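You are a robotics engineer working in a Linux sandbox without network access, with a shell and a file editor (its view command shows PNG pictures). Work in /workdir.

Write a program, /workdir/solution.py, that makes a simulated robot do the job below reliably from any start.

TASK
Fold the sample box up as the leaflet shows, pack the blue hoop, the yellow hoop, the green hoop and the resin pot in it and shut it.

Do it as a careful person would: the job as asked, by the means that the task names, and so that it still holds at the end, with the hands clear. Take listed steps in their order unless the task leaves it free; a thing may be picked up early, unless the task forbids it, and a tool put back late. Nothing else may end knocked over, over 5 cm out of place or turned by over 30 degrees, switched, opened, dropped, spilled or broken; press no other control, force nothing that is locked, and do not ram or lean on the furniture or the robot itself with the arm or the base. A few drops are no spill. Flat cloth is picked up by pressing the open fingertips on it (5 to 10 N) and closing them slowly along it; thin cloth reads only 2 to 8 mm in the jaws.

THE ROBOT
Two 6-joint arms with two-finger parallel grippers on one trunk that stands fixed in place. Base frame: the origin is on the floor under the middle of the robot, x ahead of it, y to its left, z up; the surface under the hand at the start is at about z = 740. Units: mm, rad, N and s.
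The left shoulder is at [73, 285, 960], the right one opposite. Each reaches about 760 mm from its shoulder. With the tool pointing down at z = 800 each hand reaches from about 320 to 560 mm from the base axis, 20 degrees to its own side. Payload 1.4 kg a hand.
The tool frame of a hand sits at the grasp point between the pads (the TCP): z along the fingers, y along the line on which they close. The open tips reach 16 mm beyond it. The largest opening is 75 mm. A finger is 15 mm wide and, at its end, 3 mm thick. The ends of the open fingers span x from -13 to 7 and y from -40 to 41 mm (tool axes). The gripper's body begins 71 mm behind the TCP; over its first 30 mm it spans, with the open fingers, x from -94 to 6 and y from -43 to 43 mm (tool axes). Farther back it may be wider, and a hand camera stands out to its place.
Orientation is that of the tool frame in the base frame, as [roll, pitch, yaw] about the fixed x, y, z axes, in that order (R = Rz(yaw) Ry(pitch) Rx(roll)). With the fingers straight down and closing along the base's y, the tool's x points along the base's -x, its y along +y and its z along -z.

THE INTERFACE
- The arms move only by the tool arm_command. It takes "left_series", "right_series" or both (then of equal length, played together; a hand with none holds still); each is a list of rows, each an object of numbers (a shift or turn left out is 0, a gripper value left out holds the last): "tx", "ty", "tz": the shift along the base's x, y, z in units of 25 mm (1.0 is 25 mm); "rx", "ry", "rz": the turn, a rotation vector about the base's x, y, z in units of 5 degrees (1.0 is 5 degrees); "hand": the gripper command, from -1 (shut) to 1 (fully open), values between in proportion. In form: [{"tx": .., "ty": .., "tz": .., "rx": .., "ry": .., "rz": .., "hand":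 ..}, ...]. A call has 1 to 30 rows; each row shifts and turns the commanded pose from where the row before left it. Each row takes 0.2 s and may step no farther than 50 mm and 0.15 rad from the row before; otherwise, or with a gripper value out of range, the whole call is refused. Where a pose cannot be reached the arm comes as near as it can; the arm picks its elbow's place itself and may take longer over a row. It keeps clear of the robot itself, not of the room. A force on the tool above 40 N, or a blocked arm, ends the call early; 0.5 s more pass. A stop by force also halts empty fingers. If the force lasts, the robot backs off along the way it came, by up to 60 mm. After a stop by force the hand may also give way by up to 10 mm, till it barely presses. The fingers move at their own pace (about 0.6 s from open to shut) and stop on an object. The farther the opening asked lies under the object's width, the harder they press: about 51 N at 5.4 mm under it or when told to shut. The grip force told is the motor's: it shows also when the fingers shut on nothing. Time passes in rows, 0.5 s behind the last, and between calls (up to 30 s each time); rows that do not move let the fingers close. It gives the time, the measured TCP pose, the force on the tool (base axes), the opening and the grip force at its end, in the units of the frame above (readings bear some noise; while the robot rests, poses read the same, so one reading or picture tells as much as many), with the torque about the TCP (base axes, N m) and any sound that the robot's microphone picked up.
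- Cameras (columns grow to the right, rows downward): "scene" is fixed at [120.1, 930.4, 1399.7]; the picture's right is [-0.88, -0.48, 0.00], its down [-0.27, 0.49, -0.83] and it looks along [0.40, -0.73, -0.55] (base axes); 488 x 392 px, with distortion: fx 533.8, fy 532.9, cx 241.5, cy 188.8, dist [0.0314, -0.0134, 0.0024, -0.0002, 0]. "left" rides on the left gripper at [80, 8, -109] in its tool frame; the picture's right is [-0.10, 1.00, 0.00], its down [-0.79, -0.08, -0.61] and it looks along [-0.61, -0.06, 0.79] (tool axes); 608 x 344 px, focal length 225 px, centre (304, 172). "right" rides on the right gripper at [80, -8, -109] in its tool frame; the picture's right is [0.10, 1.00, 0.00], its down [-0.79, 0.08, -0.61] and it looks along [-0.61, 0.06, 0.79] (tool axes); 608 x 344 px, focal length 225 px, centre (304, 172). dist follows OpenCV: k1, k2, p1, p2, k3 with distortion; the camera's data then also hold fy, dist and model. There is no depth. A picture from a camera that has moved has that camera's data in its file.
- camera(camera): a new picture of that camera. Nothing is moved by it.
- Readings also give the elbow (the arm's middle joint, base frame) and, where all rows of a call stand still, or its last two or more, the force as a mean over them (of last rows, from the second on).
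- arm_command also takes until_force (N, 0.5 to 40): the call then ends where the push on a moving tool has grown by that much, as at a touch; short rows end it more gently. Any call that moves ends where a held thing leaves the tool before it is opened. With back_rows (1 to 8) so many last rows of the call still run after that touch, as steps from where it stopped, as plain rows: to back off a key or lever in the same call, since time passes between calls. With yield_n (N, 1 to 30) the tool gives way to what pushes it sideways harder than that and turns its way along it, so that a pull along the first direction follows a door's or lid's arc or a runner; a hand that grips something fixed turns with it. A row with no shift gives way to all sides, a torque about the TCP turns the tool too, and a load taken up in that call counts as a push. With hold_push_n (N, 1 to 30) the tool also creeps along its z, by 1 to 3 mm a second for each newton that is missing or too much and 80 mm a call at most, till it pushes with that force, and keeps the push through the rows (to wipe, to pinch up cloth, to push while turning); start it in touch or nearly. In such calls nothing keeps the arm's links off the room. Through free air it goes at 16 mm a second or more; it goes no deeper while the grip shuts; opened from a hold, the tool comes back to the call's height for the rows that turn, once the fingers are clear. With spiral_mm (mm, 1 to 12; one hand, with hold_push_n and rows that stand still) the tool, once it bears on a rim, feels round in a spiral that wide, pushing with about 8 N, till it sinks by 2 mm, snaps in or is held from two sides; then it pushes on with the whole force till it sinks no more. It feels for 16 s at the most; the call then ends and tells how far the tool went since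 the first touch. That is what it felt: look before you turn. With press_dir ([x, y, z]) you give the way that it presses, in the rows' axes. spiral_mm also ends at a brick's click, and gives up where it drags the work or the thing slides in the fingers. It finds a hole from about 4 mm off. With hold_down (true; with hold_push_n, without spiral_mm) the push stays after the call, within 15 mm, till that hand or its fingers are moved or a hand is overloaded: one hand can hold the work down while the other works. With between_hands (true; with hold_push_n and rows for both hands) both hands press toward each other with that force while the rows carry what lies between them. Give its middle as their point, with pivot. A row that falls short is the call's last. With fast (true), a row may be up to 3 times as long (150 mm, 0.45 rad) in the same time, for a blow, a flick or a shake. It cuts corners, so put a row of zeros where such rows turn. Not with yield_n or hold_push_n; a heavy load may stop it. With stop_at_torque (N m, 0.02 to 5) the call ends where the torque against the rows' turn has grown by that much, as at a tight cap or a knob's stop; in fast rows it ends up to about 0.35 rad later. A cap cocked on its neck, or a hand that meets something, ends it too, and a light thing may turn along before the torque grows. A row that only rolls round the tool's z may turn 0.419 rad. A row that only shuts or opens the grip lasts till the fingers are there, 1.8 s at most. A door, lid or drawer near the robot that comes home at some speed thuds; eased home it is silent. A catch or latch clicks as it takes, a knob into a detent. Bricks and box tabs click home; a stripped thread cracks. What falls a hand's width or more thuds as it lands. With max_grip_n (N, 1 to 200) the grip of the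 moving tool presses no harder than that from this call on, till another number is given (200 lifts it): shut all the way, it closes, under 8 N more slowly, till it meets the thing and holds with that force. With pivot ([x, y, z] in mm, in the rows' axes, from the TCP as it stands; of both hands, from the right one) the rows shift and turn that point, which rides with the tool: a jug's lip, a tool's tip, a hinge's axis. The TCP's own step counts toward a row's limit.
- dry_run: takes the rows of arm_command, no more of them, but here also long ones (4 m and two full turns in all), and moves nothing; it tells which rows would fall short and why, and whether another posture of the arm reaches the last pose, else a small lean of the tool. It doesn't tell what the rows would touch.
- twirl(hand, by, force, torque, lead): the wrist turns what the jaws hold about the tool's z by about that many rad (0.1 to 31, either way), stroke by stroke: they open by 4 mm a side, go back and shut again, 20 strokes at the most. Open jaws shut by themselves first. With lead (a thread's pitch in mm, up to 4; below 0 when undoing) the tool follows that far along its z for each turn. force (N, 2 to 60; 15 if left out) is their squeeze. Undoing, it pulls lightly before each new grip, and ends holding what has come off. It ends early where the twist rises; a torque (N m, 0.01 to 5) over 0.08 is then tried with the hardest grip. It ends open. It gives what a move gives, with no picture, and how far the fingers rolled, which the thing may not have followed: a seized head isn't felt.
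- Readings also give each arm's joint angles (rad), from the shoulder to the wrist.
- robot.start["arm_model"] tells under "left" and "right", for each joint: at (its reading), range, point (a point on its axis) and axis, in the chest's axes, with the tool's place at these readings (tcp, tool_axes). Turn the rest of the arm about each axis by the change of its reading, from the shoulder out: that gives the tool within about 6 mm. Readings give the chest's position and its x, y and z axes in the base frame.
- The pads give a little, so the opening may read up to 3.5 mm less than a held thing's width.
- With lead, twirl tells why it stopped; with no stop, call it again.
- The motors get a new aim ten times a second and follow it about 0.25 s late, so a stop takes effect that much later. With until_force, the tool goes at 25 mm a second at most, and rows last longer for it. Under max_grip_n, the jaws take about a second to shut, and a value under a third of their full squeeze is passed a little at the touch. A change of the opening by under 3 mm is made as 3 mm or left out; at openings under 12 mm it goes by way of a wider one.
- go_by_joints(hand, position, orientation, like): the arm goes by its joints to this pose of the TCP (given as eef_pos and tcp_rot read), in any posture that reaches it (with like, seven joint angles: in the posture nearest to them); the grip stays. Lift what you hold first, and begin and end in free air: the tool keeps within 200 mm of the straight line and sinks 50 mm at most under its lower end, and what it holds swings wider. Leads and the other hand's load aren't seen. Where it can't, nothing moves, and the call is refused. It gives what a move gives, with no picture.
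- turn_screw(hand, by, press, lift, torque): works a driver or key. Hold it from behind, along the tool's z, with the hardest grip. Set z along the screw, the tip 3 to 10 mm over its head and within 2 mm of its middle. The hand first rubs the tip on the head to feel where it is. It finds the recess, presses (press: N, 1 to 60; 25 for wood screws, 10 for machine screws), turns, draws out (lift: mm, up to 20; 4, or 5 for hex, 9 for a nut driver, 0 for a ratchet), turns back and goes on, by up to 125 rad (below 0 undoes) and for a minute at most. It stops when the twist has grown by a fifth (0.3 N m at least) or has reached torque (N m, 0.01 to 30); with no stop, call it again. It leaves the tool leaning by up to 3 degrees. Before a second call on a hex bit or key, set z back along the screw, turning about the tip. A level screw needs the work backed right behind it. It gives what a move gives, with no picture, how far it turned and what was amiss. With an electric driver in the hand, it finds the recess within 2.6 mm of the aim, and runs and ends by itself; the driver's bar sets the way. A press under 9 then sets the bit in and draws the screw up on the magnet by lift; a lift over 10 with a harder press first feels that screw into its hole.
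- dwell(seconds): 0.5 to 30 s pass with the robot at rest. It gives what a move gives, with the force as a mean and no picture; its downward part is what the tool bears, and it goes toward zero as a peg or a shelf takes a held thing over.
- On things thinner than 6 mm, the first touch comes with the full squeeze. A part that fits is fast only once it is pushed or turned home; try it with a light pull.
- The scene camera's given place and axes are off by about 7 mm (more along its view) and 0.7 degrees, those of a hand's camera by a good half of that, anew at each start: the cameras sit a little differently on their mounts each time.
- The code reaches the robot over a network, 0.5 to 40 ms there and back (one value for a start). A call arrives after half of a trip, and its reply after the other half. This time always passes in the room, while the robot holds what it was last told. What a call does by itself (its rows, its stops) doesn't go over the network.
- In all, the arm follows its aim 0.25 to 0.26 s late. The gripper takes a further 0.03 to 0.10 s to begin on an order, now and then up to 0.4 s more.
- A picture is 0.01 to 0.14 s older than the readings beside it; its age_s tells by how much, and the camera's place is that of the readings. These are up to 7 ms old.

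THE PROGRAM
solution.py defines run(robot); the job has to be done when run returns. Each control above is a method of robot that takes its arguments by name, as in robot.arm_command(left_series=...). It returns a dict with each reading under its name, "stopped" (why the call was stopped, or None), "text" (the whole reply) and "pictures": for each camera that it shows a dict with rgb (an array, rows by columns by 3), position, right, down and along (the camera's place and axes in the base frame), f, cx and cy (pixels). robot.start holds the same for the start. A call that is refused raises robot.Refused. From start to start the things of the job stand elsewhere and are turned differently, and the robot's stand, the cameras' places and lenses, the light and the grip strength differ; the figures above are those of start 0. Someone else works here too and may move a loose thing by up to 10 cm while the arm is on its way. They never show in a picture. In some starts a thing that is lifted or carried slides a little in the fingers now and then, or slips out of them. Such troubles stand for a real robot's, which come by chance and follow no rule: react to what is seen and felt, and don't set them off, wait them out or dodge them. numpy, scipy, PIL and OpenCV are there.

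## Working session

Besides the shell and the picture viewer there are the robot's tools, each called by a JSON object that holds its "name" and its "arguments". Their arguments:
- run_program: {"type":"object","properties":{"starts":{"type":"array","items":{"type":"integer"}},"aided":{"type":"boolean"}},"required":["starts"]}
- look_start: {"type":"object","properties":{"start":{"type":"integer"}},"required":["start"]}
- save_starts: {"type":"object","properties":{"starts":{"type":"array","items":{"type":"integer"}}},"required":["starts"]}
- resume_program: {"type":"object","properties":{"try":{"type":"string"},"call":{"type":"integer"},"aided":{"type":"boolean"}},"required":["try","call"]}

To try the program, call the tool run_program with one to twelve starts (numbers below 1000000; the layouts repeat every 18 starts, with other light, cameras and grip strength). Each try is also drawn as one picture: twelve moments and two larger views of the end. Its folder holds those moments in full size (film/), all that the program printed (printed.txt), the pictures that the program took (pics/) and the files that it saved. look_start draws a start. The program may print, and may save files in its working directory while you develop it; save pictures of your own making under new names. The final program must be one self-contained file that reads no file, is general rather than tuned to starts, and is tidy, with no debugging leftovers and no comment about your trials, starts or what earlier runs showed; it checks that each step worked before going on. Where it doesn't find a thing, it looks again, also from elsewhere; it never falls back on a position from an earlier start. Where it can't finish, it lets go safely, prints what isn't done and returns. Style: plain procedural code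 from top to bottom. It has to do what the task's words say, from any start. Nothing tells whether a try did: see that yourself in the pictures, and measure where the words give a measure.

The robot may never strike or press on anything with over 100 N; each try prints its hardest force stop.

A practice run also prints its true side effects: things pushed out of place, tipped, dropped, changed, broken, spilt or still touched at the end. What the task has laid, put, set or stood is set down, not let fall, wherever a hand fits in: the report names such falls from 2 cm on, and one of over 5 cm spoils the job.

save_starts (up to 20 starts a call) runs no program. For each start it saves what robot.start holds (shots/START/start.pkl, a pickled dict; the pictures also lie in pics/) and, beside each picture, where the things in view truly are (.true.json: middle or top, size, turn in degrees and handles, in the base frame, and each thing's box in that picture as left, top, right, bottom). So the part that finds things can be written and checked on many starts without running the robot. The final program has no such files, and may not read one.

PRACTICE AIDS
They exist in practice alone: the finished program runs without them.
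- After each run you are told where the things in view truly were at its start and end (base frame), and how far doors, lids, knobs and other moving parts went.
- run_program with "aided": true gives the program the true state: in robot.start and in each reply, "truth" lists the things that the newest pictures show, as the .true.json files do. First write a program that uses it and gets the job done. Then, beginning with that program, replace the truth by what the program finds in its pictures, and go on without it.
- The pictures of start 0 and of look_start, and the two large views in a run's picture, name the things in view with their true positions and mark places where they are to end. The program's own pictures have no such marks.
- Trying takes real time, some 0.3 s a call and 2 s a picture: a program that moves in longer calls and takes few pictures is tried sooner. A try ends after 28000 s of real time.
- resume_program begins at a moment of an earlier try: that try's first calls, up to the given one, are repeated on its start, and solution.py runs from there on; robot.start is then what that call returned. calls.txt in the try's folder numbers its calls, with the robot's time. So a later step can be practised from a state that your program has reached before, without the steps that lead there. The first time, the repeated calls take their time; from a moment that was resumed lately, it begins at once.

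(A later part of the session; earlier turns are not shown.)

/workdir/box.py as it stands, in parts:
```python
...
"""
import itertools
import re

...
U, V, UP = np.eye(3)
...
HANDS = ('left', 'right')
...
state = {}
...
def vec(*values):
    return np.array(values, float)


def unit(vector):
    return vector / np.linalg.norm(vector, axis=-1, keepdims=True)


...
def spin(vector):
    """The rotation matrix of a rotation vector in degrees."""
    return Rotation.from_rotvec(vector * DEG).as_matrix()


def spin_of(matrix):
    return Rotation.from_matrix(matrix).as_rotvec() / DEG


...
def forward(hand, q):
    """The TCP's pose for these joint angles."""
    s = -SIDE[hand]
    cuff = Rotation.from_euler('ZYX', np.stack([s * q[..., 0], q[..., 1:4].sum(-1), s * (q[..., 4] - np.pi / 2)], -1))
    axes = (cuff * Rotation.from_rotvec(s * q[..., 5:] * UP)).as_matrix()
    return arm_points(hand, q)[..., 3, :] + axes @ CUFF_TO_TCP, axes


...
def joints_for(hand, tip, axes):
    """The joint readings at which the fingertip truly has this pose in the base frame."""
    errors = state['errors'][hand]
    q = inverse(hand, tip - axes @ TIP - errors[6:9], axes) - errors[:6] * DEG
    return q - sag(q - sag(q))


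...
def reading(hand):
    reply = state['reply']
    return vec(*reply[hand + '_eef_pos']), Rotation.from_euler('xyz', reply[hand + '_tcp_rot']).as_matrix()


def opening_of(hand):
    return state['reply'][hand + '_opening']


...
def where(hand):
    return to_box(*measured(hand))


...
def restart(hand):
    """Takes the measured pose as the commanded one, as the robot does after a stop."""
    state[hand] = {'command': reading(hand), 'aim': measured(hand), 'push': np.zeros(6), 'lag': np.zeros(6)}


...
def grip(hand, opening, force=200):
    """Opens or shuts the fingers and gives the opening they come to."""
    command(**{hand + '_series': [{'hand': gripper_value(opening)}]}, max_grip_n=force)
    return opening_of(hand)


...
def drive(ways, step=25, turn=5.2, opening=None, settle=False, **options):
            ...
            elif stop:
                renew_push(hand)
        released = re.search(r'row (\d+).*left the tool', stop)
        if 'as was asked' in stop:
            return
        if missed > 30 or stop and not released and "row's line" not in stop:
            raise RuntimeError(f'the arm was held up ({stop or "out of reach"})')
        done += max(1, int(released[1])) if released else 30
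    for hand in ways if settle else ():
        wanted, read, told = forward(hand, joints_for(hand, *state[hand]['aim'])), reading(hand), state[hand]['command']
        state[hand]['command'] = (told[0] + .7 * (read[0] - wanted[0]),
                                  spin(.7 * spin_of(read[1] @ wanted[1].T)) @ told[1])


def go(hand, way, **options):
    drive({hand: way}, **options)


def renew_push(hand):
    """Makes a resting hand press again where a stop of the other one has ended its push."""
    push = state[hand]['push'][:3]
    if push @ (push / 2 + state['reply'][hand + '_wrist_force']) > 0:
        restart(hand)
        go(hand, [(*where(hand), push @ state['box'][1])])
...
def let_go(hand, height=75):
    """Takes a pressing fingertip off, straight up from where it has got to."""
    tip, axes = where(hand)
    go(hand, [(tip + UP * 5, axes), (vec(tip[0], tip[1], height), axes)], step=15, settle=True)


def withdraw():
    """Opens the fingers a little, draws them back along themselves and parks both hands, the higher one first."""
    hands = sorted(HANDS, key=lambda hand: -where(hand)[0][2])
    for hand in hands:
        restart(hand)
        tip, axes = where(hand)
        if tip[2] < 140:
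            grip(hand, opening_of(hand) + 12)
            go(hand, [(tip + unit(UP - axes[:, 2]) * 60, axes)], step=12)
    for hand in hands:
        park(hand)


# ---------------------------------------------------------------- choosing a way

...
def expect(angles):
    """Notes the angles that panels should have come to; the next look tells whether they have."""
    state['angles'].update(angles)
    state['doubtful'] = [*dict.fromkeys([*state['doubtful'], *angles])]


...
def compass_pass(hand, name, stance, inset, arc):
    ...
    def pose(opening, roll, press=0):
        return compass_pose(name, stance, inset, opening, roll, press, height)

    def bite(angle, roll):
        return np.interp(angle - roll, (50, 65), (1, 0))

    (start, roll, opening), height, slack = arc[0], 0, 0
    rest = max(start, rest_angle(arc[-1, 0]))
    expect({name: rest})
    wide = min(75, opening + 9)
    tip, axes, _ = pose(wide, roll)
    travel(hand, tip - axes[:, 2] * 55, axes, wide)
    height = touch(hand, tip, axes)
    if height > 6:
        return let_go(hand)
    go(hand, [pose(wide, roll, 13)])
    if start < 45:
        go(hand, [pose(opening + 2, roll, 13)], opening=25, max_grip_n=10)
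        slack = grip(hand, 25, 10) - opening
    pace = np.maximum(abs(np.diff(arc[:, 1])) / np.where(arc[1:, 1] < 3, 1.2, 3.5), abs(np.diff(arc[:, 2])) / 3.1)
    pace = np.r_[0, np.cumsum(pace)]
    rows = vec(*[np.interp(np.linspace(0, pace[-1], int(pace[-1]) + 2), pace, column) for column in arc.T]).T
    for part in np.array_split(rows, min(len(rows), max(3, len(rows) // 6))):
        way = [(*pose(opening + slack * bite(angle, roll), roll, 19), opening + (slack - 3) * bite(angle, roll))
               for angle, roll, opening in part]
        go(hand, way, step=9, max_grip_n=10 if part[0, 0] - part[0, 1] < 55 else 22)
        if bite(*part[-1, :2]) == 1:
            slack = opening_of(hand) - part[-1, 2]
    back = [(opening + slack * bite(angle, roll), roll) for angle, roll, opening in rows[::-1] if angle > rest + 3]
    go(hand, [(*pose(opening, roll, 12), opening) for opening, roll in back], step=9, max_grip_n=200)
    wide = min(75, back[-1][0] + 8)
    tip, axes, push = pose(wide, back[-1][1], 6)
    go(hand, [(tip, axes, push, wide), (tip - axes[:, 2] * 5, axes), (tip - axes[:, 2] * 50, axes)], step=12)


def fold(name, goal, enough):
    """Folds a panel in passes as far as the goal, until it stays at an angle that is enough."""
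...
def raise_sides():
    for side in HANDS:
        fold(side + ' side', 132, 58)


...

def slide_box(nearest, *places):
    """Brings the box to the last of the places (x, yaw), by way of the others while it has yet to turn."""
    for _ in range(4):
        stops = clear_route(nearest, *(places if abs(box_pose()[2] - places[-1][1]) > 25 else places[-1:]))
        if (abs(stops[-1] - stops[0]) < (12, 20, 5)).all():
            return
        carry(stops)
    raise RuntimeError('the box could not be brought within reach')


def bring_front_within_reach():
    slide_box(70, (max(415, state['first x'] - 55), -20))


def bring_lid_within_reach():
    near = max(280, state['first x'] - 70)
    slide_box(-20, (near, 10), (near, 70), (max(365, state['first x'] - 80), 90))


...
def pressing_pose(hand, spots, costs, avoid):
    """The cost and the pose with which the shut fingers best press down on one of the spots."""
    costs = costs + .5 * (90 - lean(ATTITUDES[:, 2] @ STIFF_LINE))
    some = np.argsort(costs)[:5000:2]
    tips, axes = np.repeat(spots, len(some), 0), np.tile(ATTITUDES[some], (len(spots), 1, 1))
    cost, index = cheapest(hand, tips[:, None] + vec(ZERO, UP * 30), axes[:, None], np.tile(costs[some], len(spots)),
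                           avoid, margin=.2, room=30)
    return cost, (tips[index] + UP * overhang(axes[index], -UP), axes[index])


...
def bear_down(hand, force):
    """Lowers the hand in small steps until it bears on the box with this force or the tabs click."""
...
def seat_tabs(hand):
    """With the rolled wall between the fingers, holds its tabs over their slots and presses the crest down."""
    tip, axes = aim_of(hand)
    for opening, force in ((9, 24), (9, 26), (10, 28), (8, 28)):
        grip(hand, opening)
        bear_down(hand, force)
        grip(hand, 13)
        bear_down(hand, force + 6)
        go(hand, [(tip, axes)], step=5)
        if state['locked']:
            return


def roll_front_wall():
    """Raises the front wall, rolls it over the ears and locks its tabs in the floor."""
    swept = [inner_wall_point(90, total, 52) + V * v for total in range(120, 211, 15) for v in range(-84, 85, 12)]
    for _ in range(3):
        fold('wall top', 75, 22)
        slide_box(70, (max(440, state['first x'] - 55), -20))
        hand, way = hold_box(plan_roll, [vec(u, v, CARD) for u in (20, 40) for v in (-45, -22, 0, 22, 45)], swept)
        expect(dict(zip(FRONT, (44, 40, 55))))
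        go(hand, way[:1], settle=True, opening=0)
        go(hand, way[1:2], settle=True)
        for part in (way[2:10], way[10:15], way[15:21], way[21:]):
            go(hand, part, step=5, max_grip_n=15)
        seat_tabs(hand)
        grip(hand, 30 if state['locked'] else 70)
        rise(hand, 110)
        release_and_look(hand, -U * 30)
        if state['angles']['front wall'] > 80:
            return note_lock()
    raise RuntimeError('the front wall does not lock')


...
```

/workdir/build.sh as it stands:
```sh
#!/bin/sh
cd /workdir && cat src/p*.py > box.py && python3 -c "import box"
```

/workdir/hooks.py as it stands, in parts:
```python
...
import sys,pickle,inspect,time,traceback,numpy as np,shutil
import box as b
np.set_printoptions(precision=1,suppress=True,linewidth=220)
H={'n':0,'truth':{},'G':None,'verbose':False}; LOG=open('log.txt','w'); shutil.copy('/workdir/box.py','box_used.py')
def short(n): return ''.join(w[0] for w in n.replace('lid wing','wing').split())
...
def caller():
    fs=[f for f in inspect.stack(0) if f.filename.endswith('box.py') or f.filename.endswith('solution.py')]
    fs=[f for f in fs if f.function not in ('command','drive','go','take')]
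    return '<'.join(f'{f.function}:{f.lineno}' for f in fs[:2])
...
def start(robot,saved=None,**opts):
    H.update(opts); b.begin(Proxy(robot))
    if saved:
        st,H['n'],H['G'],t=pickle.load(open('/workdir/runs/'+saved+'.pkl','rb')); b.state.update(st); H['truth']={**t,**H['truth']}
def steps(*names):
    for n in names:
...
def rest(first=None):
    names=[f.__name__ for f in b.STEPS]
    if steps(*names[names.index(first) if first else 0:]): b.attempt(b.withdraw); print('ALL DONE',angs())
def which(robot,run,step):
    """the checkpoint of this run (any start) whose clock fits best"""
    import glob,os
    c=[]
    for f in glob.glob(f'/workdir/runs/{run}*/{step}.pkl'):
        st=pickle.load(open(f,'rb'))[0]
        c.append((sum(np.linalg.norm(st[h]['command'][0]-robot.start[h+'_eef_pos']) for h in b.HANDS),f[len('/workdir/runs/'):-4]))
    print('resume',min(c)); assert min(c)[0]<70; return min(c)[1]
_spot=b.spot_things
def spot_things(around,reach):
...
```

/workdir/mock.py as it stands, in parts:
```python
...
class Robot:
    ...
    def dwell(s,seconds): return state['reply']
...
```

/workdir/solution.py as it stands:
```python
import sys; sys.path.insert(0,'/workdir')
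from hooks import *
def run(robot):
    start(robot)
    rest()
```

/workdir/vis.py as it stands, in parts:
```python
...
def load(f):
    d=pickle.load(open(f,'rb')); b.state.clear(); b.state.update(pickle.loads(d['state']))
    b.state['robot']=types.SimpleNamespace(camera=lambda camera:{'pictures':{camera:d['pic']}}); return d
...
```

```bash
cd /workdir && python - <<'E'
def sub(f,a,c):
    s=open(f).read(); assert a in s,(f,a); open(f,'w').write(s.replace(a,c))
p1,p2,p3,p4,p5,p9=[f'src/p{i}.py' for i in (1,2,3,4,5,9)]
# settle: wait out a swing before making up for an error
sub(p1,"""    for hand in ways if settle else ():
        wanted, read, told = forward(hand, joints_for(hand, *state[hand]['aim'])), reading(hand), state[hand]['command']
        state[hand]['command'] = (told[0] + .7 * (read[0] - wanted[0]),
                                  spin(.7 * spin_of(read[1] @ wanted[1].T)) @ told[1])
""","""    for hand in ways if settle else ():
        make_up(hand)


def make_up(hand):
    \"\"\"Makes up for what a hand in free air is off its aim, once it has come to rest.\"\"\"
    wanted, told = forward(hand, joints_for(hand, *state[hand]['aim'])), state[hand]['command']
    read = wanted
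    for _ in range(5):
        before, read = read, reading(hand)
        if np.linalg.norm(read[0] - before[0]) < (14 if before is wanted else 3):
            break
        state['reply'] = state['robot'].dwell(seconds=.7)
    state[hand]['command'] = (told[0] + .7 * (read[0] - wanted[0]), spin(.7 * spin_of(read[1] @ wanted[1].T)) @ told[1])
""")
s=open(p1).read(); i=s.index('def withdraw'); j=s.index('# ---------------------------------------------------------------- choosing')
s=s[:i]+'''def draw_back(hand):
    """Sets down what the fingers hold, opens them a little and draws them back along themselves."""
    tip, axes = where(hand)
    if opening_of(hand) > 14 and state['reply'][hand + '_grip_force'] > 4 and 'carried' in state:
        go(hand, [(tip * (1, 1, 0), axes)], step=5, until_force=3)
    state.pop('carried', None)
    tip, axes = where(hand)
    if tip[2] < 70:
        grip(hand, opening_of(hand) + 12)
        go(hand, [(tip + unit(UP - axes[:, 2]) * (85 - tip[2]), axes)], step=12, settle=True)


def withdraw():
    """Takes both hands off the work and parks them; one that the other holds up goes second."""
    for move in (draw_back, park):
        for hand in sorted(HANDS, key=lambda hand: -where(hand)[0][2]) * 2:
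            if np.linalg.norm(state[hand]['command'][0] - reading(hand)[0]) > 60:
                restart(hand)
            with contextlib.suppress(RuntimeError):
                move(hand)


'''+s[j:]
s=s.replace("import itertools\n","import contextlib\nimport itertools\n")
s=s.replace("""    if opening_of(hand) > 14 and state['reply'][hand + '_grip_force'] > 4 and 'carried' in state:
        go(hand, [(tip * (1, 1, 0), axes)], step=5, until_force=3)
    state.pop('carried', None)
""","""    if opening_of(hand) > 14 and state['reply'][hand + '_grip_force'] > 4:
        go(hand, [(tip * (1, 1, 0), axes)], step=5, until_force=3)
""")
open(p1,'w').write(s)
# compass: expect only once the pass is under way
sub(p3,"""    expect({name: rest})
    wide = min(75, opening + 9)""","""    wide = min(75, opening + 9)""")
sub(p3,"""    if height > 6:
        return let_go(hand)
""","""    expect({name: start if height > 6 else rest})
    if height > 6:
        return let_go(hand)
""")
sub(p3,"(tip - axes[:, 2] * 50, axes)], step=12)\n\n\ndef fold","(tip - axes[:, 2] * 50, axes)], step=12,\n       settle=True)\n\n\ndef fold")
sub(p3,"""    for side in HANDS:
        fold(side + ' lid wing', 176, 89)
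    fold('lid flap', 110, 47)""","""    for name, goal, enough in (('left lid wing', 176, 89), ('right lid wing', 176, 89), ('lid flap', 110, 47)):
        fold(name, goal, enough)
        bring_lid_within_reach(2.2)""")
sub(p4,'''def slide_box(nearest, *places):''','''def slide_box(nearest, *places, slack=1):''')
sub(p4,"< (12, 20, 5)).all()","< vec(12, 20, 5) * slack).all()")
sub(p4,"slide_box(70, (max(415, state['first x'] - 55), -20))","slide_box(70, (max(400, state['first x'] - 65), -8))")
sub(p4,"def bring_lid_within_reach():","def bring_lid_within_reach(slack=1):")
sub(p4,"(max(365, state['first x'] - 80), 90))","(max(365, state['first x'] - 80), 90), slack=slack)")
sub(p4,"avoid, margin=.2, room=30)","avoid, margin=.2, room=36)")
sub(p5,"((9, 24), (9, 26), (10, 28), (8, 28))","((10, 28), (10, 30), (9, 30), (11, 30))")
sub(p5,"bear_down(hand, force + 6)","bear_down(hand, force + 3)")
sub(p5,"""        fold('wall top', 75, 22)
        slide_box(70, (max(440, state['first x'] - 55), -20))
""","""        slide_box(70, place)
        fold('wall top', 75, 22)
        slide_box(70, place)
""")
sub(p5,"""    for _ in range(3):
        slide_box""","""    place = max(440, state['first x'] - 55), -20
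    for _ in range(3):
        slide_box""")
E
./build.sh; cat > mk.sh <<'E'
#!/bin/bash
# solution.py = box.py + inlined dev logger (self-contained)
cd /workdir && ./build.sh && python - <<'P'
h=open('hooks.py').read().replace('import box as b\n','').replace("; shutil.copy('/workdir/box.py','box_used.py')",'')
h=h[:h.index('def which')]+h[h.index('_spot=b.spot_things'):]
h=h.replace("    if saved:\n        st,H['n'],H['G'],t=pickle.load(open('/workdir/runs/'+saved+'.pkl','rb')); b.state.update(st); H['truth']={**t,**H['truth']}\n","")
open('solution.py','w').write(open('box.py').read()+'''

class _G:
    def __getattr__(s, k): return globals()[k]
    def __setattr__(s, k, v): globals()[k] = v
_ns = {'b': _G()}
exec(%r, _ns)
def run(robot):
    _ns['start'](robot)
    _ns['rest']()
'''%h)
P
python -c "import ast;ast.parse(open('solution.py').read())"
E
chmod +x mk.sh
export OMP_NUM_THREADS=1 OPENBLAS_NUM_THREADS=1; (python mock.py 1 0 1 2 3 4 5 6 7 8 > m1.txt 2>&1 &  python mock.py 1 9 10 11 12 13 14 15 16 17 > m2.txt 2>&1; wait); cat m1.txt m2.txt
```

```text
0 [375.  17.  10.] [400.  70.  -8.] [440.  70. -20.] [365. -15.  90.] 941s 504 calls cpu 10
1 [420. 187.  -6.] [400.  95.  -8.] [440. 115. -20.] [365.  50.  90.] 937s 499 calls cpu 9
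2 [311. 146.  -2.] [400.  95.  -8.] [440.  70. -20.] [365.  65.  90.] 948s 505 calls cpu 10
     fold_ears:rise<park<view_from_above joint 0.01 arms 63/52 body 70
3 [456. 174.  13.] [400. 125.  -8.] [440. 135. -20.] [376.  40.  90.] 948s 506 calls cpu 10
     fold_ears:rise<park<view_from_above joint 0.01 arms 62/37 body 70
4 [332.  39.  -5.] [400.  70.  -8.] [440.  70. -20.] [365. -20.  90.] 949s 503 calls cpu 11
5 [360. 105. -37.] [400.  70.  -8.] [440.  70. -20.] [365.   0.  90.] 938s 506 calls cpu 9
6 [258. 192.   4.] [400. 110.  -8.] [440.  95. -20.] [365.  70.  90.] 948s 506 calls cpu 13
7 [411. 194.  15.] [400.  75.  -8.] [440.  70. -20.] [365.  20.  90.] 935s 505 calls cpu 12
8 [473. 239.   0.] [408. 125.  -8.] [440. 160. -20.] [393.  10.  90.] 948s 507 calls cpu 9
9 [417. 118.  -6.] [400. 110.  -8.] [440. 130. -20.] [365.  20.  90.] 943s 507 calls cpu 10
     fold_ears:rise<park<view_from_above joint 0.01 arms 63/41 body 70
10 [343. 108.  -3.] [400.  70.  -8.] [440.  70. -20.] [365.   0.  90.] 935s 506 calls cpu 10
     roll_front_w:roll_front_wall joint 0.24 arms 24/-1 body 28
11 [323.  63.  14.] [400.  70.  -8.] [440.  70. -20.] [365. -15.  90.] 928s 500 calls cpu 10
12 [316. 181.  13.] [400.  80.  -8.] [440.  70. -20.] [365.  50.  90.] 940s 505 calls cpu 10
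13 [451. 137.   7.] [400. 125.  -8.] [440. 110. -20.] [371.  80.  90.] 944s 505 calls cpu 11
     fold_ears:rise<park<view_from_above joint 0.01 arms 50/29 body 70
14 [459.  78.  -2.] [400.  70.  -8.] [440.  70. -20.] [379.  10.  90.] 945s 507 calls cpu 9
15 [352.  97.   7.] [400.  70.  -8.] [440.  70. -20.] [365.  30.  90.] 935s 505 calls cpu 12
16 [495. 138.   9.] [430.  70.  -8.] [440.  75. -20.] [415.  20.  90.] 952s 507 calls cpu 12
17 [396.  63.  12.] [400.  70.  -8.] [440.  70. -20.] [365. -20.  90.] 920s 498 calls cpu 9
```

```bash
cd /workdir && ls && cat mk.sh && cat build.sh && wc -l box.py hooks.py && nproc
```

```text
__pycache__
box.py
box_used.py
build.sh
cal0.pkl
cal14.pkl
dev.py
edge_chain.pkl
feas.py
fits.pkl
half.txt
hooks.py
kin.py
lg.sh
lgs.sh
lib.py
log.txt
m1.txt
m2.txt
mk.sh
mock.py
o1.py
o2.py
o3.py
o4.py
o5.py
o6.py
o7.py
o8.py
offline.py
old
pics
prim.py
prim2.py
runs
sheet.py
shots
show.py
snap.py
sol_keep.py
solution.py
src
start0
t1.py
t10.py
t11.py
t2.py
t3.py
t4.py
t5.py
t6.py
t7.py
t8.py
t9.py
t_a.py
t_b.py
t_j.py
v
vis.py
#!/bin/bash
# solution.py = box.py + inlined dev logger (self-contained)
cd /workdir && ./build.sh && python - <<'P'
h=open('hooks.py').read().replace('import box as b\n','').replace("; shutil.copy('/workdir/box.py','box_used.py')",'')
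h=h[:h.index('def which')]+h[h.index('_spot=b.spot_things'):]
h=h.replace("    if saved:\n        st,H['n'],H['G'],t=pickle.load(open('/workdir/runs/'+saved+'.pkl','rb')); b.state.update(st); H['truth']={**t,**H['truth']}\n","")
open('solution.py','w').write(open('box.py').read()+'''

class _G:
    def __getattr__(s, k): return globals()[k]
    def __setattr__(s, k, v): globals()[k] = v
_ns = {'b': _G()}
exec(%r, _ns)
def run(robot):
    _ns['start'](robot)
    _ns['rest']()
'''%h)
P
python -c "import ast;ast.parse(open('solution.py').read())"
#!/bin/sh
cd /workdir && cat src/p*.py > box.py && python3 -c "import box"
 1717 box.py
  105 hooks.py
 1822 total
2
```

```bash
cd /workdir && cat hooks.py && cat solution.py && cat lg.sh lgs.sh
```

```text
"""dev only: logging, dumps, checkpoints"""
import sys,pickle,inspect,time,traceback,numpy as np,shutil
import box as b
np.set_printoptions(precision=1,suppress=True,linewidth=220)
H={'n':0,'truth':{},'G':None,'verbose':False}; LOG=open('log.txt','w'); shutil.copy('/workdir/box.py','box_used.py')
def short(n): return ''.join(w[0] for w in n.replace('lid wing','wing').split())
def true_angles(): return {n:t['now'] for n,t in H['truth'].items() if 'now' in t}
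def true_pose():
    t=H['truth'].get('sample box')
    if not t: return None
    p=np.r_[t['centre'][:2],t['yaw']+90]
    if H['G'] is not None: e,t0=H['G']; p=np.r_[e[:2]+b.spin(b.UP*(e[2]-t0[2]))[:2,:2]@(p[:2]-t0[:2]),p[2]+e[2]-t0[2]]
    return p
def angs(): return ' '.join(f"{short(n)}={a:.{1 if H.get('fine') and 'side' in n else 0}f}" for n,a in sorted(true_angles().items()) if abs(a)>.5)
def tab():
    a=true_angles(); f,w,i=[a.get(n,0) for n in ('front wall','wall top','inner wall')]
    p=np.array([-69.1,0,1.4])+47.9*b.ray(-b.U,f)+6.8*b.ray(-b.U,f+w)+49.3*b.ray(-b.U,f+w+i)
    return f'tab({p[0]:.1f},{p[2]:.1f})' if f+w+i>220 else ''
def log(*a,show=False):
    print(*a,file=LOG,flush=True)
    if show or H['verbose']: print(*a)
def caller():
    fs=[f for f in inspect.stack(0) if f.filename.endswith('box.py') or f.filename.endswith('solution.py')]
    fs=[f for f in fs if f.function not in ('command','drive','go','take')]
    return '<'.join(f'{f.function}:{f.lineno}' for f in fs[:2])
class Proxy:
    def __init__(s,r): s.r=r; s.start=r.start; s.Refused=r.Refused; s.note(r.start)
    def note(s,r):
        if 'truth' in r: H['truth'].update({t['name'].replace('sample box ',''):t for t in r['truth']})
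    def __getattr__(s,name):
        def f(**kw):
            r=getattr(s.r,name)(**kw); H['n']+=1
            if name=='dry_run': return r
            s.note(r)
            if name=='camera':
                H['pic']=r['pictures'][kw['camera']]; return r
            old=b.state['reply']; b.state['reply']=r; out=[H['n'],f"{r['clock']:.0f}s",caller()]
            for h in b.HANDS:
                if h+'_series' in kw and 'box' in b.state:
                    p,R=b.where(h); a,Q=b.aim_of(h)
                    out+=[h[0].upper(),len(kw[h+'_series']),a,'e',p-a,'F',(r[h+'_wrist_force']@b.state['box'][1]).round(0),f"o{r[h+'_opening']:.1f} g{r[h+'_grip_force']:.0f}"]
                elif 'box' in b.state and abs(b.state[h]['push']).max()>0: out+=[h[0],(r[h+'_wrist_force']@b.state['box'][1]).round(0)]
            txt=[l[:170] for l in r['text'].split('\n') if 'heard' in l or 'out of reach' in l]
            stop=r['stopped'] or ''; bad=stop and 'as was asked' not in stop
            log(*out,'|',angs(),tab(),*txt,stop[:90] if bad else '')
            if bad or txt: print('!',*out[:3],*txt,stop[:90] if bad else '')
            b.state['reply']=old
            return r
        return f
def snapshot(): return {k:v for k,v in b.state.items() if k not in ('robot','reply')}
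_look=b.look
def look(hand):
    names=list(b.state['doubtful'])
    st=pickle.dumps(dict(snapshot(),reply={k:v for k,v in b.state['reply'].items() if k not in ('pictures','truth')})); ok=_look(hand); tp=true_pose(); ta=true_angles()
    pickle.dump(dict(state=st,hand=hand,names=names,pic=H['pic'],pose=tp,angles=ta,things=H['truth']),open(f"look{H['n']:03d}.pkl",'wb'))
    e=b.box_pose()-tp if tp is not None else 0
    log(H['n'],'LOOK',hand[0],caller(),ok,'%d %.2f'%b.state['support'],b.box_pose(),'err',e,*[f"{short(n)}={a:.0f}/{ta.get(n,0):.0f}" for n,a in b.state['angles'].items() if n in names or abs(a-ta.get(n,a))>4],show=not ok or abs(np.max(abs(e)))>3 or any(abs(b.state['angles'][n]-ta.get(n,0))>6 for n in names))
    if H.get('cheat'):
        b.state['angles'].update({n:(a if abs(a)>.5 else 0.) for n,a in ta.items() if n in b.PANELS and abs(a-b.state['angles'][n])>5})
        if not ok: b.set_box(*tp); b.state['doubtful']=[]
        return True
    return ok
b.look=look
_choose=b.choose
def choose(*a,**k):
    r=_choose(*a,**k); log('CHOOSE',caller(),f'{r[0]:.0f}',*r[1:3],show=False); return r
b.choose=choose
def save(name):
    pickle.dump((snapshot(),H['n'],H['G'],H['truth']),open(name+'.pkl','wb')); log('SAVED',name,'call',H['n'],time.strftime('%H:%M'),f"{b.state['reply']['clock']:.0f}s",b.box_pose(),angs() if name in ('set_sides_upright','fold_ears','roll_front_wall','pack') else '',show=True)
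def start(robot,saved=None,**opts):
    H.update(opts); b.begin(Proxy(robot))
    if saved:
        st,H['n'],H['G'],t=pickle.load(open('/workdir/runs/'+saved+'.pkl','rb')); b.state.update(st); H['truth']={**t,**H['truth']}
def steps(*names):
    for n in names:
        f=getattr(b,n)
        def g():
            try: f()
            except Exception: log('ERR',H['n'],traceback.format_exc(limit=-3)[35:].replace('/workdir/','').replace('\n',' ').replace('  ','').replace('^','').replace('~','')[-330:],show=True); raise
        if n=='find_blank': b.find_blank=g
        try: p=b.attempt(g,H.get('tries',2))
        except Exception: return False
        if p: log('FAILED',n,p,show=True); return False
        if n=='find_blank' and H['truth']:
            tp=true_pose(); H['G']=(b.box_pose(),tp); log('frame',b.box_pose()-tp,*b.state['errors'].values())
        save(n)
    return True
def rest(first=None):
    names=[f.__name__ for f in b.STEPS]
    if steps(*names[names.index(first) if first else 0:]): b.attempt(b.withdraw); print('ALL DONE',angs())
def which(robot,run,step):
    """the checkpoint of this run (any start) whose clock fits best"""
    import glob,os
    c=[]
    for f in glob.glob(f'/workdir/runs/{run}*/{step}.pkl'):
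        st=pickle.load(open(f,'rb'))[0]
        c.append((sum(np.linalg.norm(st[h]['command'][0]-robot.start[h+'_eef_pos']) for h in b.HANDS),f[len('/workdir/runs/'):-4]))
    print('resume',min(c)); assert min(c)[0]<70; return min(c)[1]
_spot=b.spot_things
def spot_things(around,reach):
    st=pickle.dumps(dict(snapshot(),reply={k:v for k,v in b.state['reply'].items() if k not in ('pictures','truth')})); r=_spot(around,reach)
    pickle.dump(dict(state=st,hand='right',pic=H['pic'],around=around,reach=reach,things=H['truth']),open(f"spot{H['n']:03d}.pkl",'wb'))
    log(H['n'],'SPOT',caller(),'%.2f'%b.state['support'][1],*[f"{n.split()[0]} {b.state['things'][n][:2]} e{b.to_base(b.state['things'][n],b.DOWN)[0][:2]-H['truth'][n]['centre'][:2] if n in H['truth'] else ''}" for n in r])
    return r
b.spot_things=spot_things
import sys; sys.path.insert(0,'/workdir')
from hooks import *
def run(robot):
    start(robot)
    rest()
#!/bin/bash
# lg.sh RUN from to
awk -v a=$2 -v b=$3 '{n=$1+0; if(n>0)c=n; if(c>=a&&c<=b)print}' $(ls -d /workdir/runs/$1* | head -1)/log.txt | sed -E 's/<[a-z_]+:[0-9]+//; s/ (l|r)be=(8[0-9]|9[0-3])//g; s/ +/ /g; s/\[ /[/g; s/\. / /g; s/\.\]/]/g' | cut -c1-${4:-200}
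#!/bin/bash
# like lg.sh, for the locked tray
./lg.sh $1 $2 $3 300 | sed -E 's/fw=(89|90) iw=[0-9]+ //; s/ (l|r)fe=(89|9[01])//g; s/ wt=[0-9]+ tab\([^)]*\)//; s/ (l|r)s=(8[89]|9[012])//g' | cut -c1-${4:-190}
```

```bash
cd /workdir && ./mk.sh && tail -c 600 solution.py && mkdir -p /tmp/t && cp solution.py /tmp/t/ && cd /tmp/t && python -c "import solution; print(solution.run, solution.look)" ; cd /workdir; (nohup sh -c 'while true; do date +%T; top -b -n 1 | head -14 | tail -8; sleep 120; done' > /tmp/top.log 2>&1 &) ; ps aux --sort=-%cpu | head
```

```text
r k,v in b.state[\'reply\'].items() if k not in (\'pictures\',\'truth\')})); r=_spot(around,reach)\n    pickle.dump(dict(state=st,hand=\'right\',pic=H[\'pic\'],around=around,reach=reach,things=H[\'truth\']),open(f"spot{H[\'n\']:03d}.pkl",\'wb\'))\n    log(H[\'n\'],\'SPOT\',caller(),\'%.2f\'%b.state[\'support\'][1],*[f"{n.split()[0]} {b.state[\'things\'][n][:2]} e{b.to_base(b.state[\'things\'][n],b.DOWN)[0][:2]-H[\'truth\'][n][\'centre\'][:2] if n in H[\'truth\'] else \'\'}" for n in r])\n    return r\nb.spot_things=spot_things\n', _ns)
def run(robot):
    _ns['start'](robot)
    _ns['rest']()
<function run at 0x7fef8d606840> <function look at 0x7fef8d607100>
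USER       PID %CPU %MEM    VSZ   RSS TTY      STAT START   TIME COMMAND
root         1  0.1  0.3  67152 14060 ?        S<Ll Dec30   3:09 /process_api --firecracker-init --addr 0.0.0.0:2024 --max-ws-buffer-size 32768 --block-local-connections --log-vsock-port 5002 --control-vsock-port 5001 --listen-vsock-port 2024 --tcp-readiness-only --auth-required
root        15  0.0  0.0      0     0 ?        I    Dec30   0:05 [rcu_preempt]
root     13358  0.0  0.0      0     0 ?        I    13:53   0:00 [kworker/0:1-cgroup_pidlist_destroy]
root        41  0.0  0.0      0     0 ?        S    Dec30   0:04 [kcompactd0]
root     13259  0.0  0.0      0     0 ?        I    13:18   0:00 [kworker/1:1-cgroup_pidlist_destroy]
root     13268  0.0  0.0      0     0 ?        I    13:18   0:00 [kworker/0:2-cgroup_pidlist_destroy]
agent      449  0.0  0.1   6040  5040 ?        Ss   Dec30   0:00 bash /dev/fd/3
```

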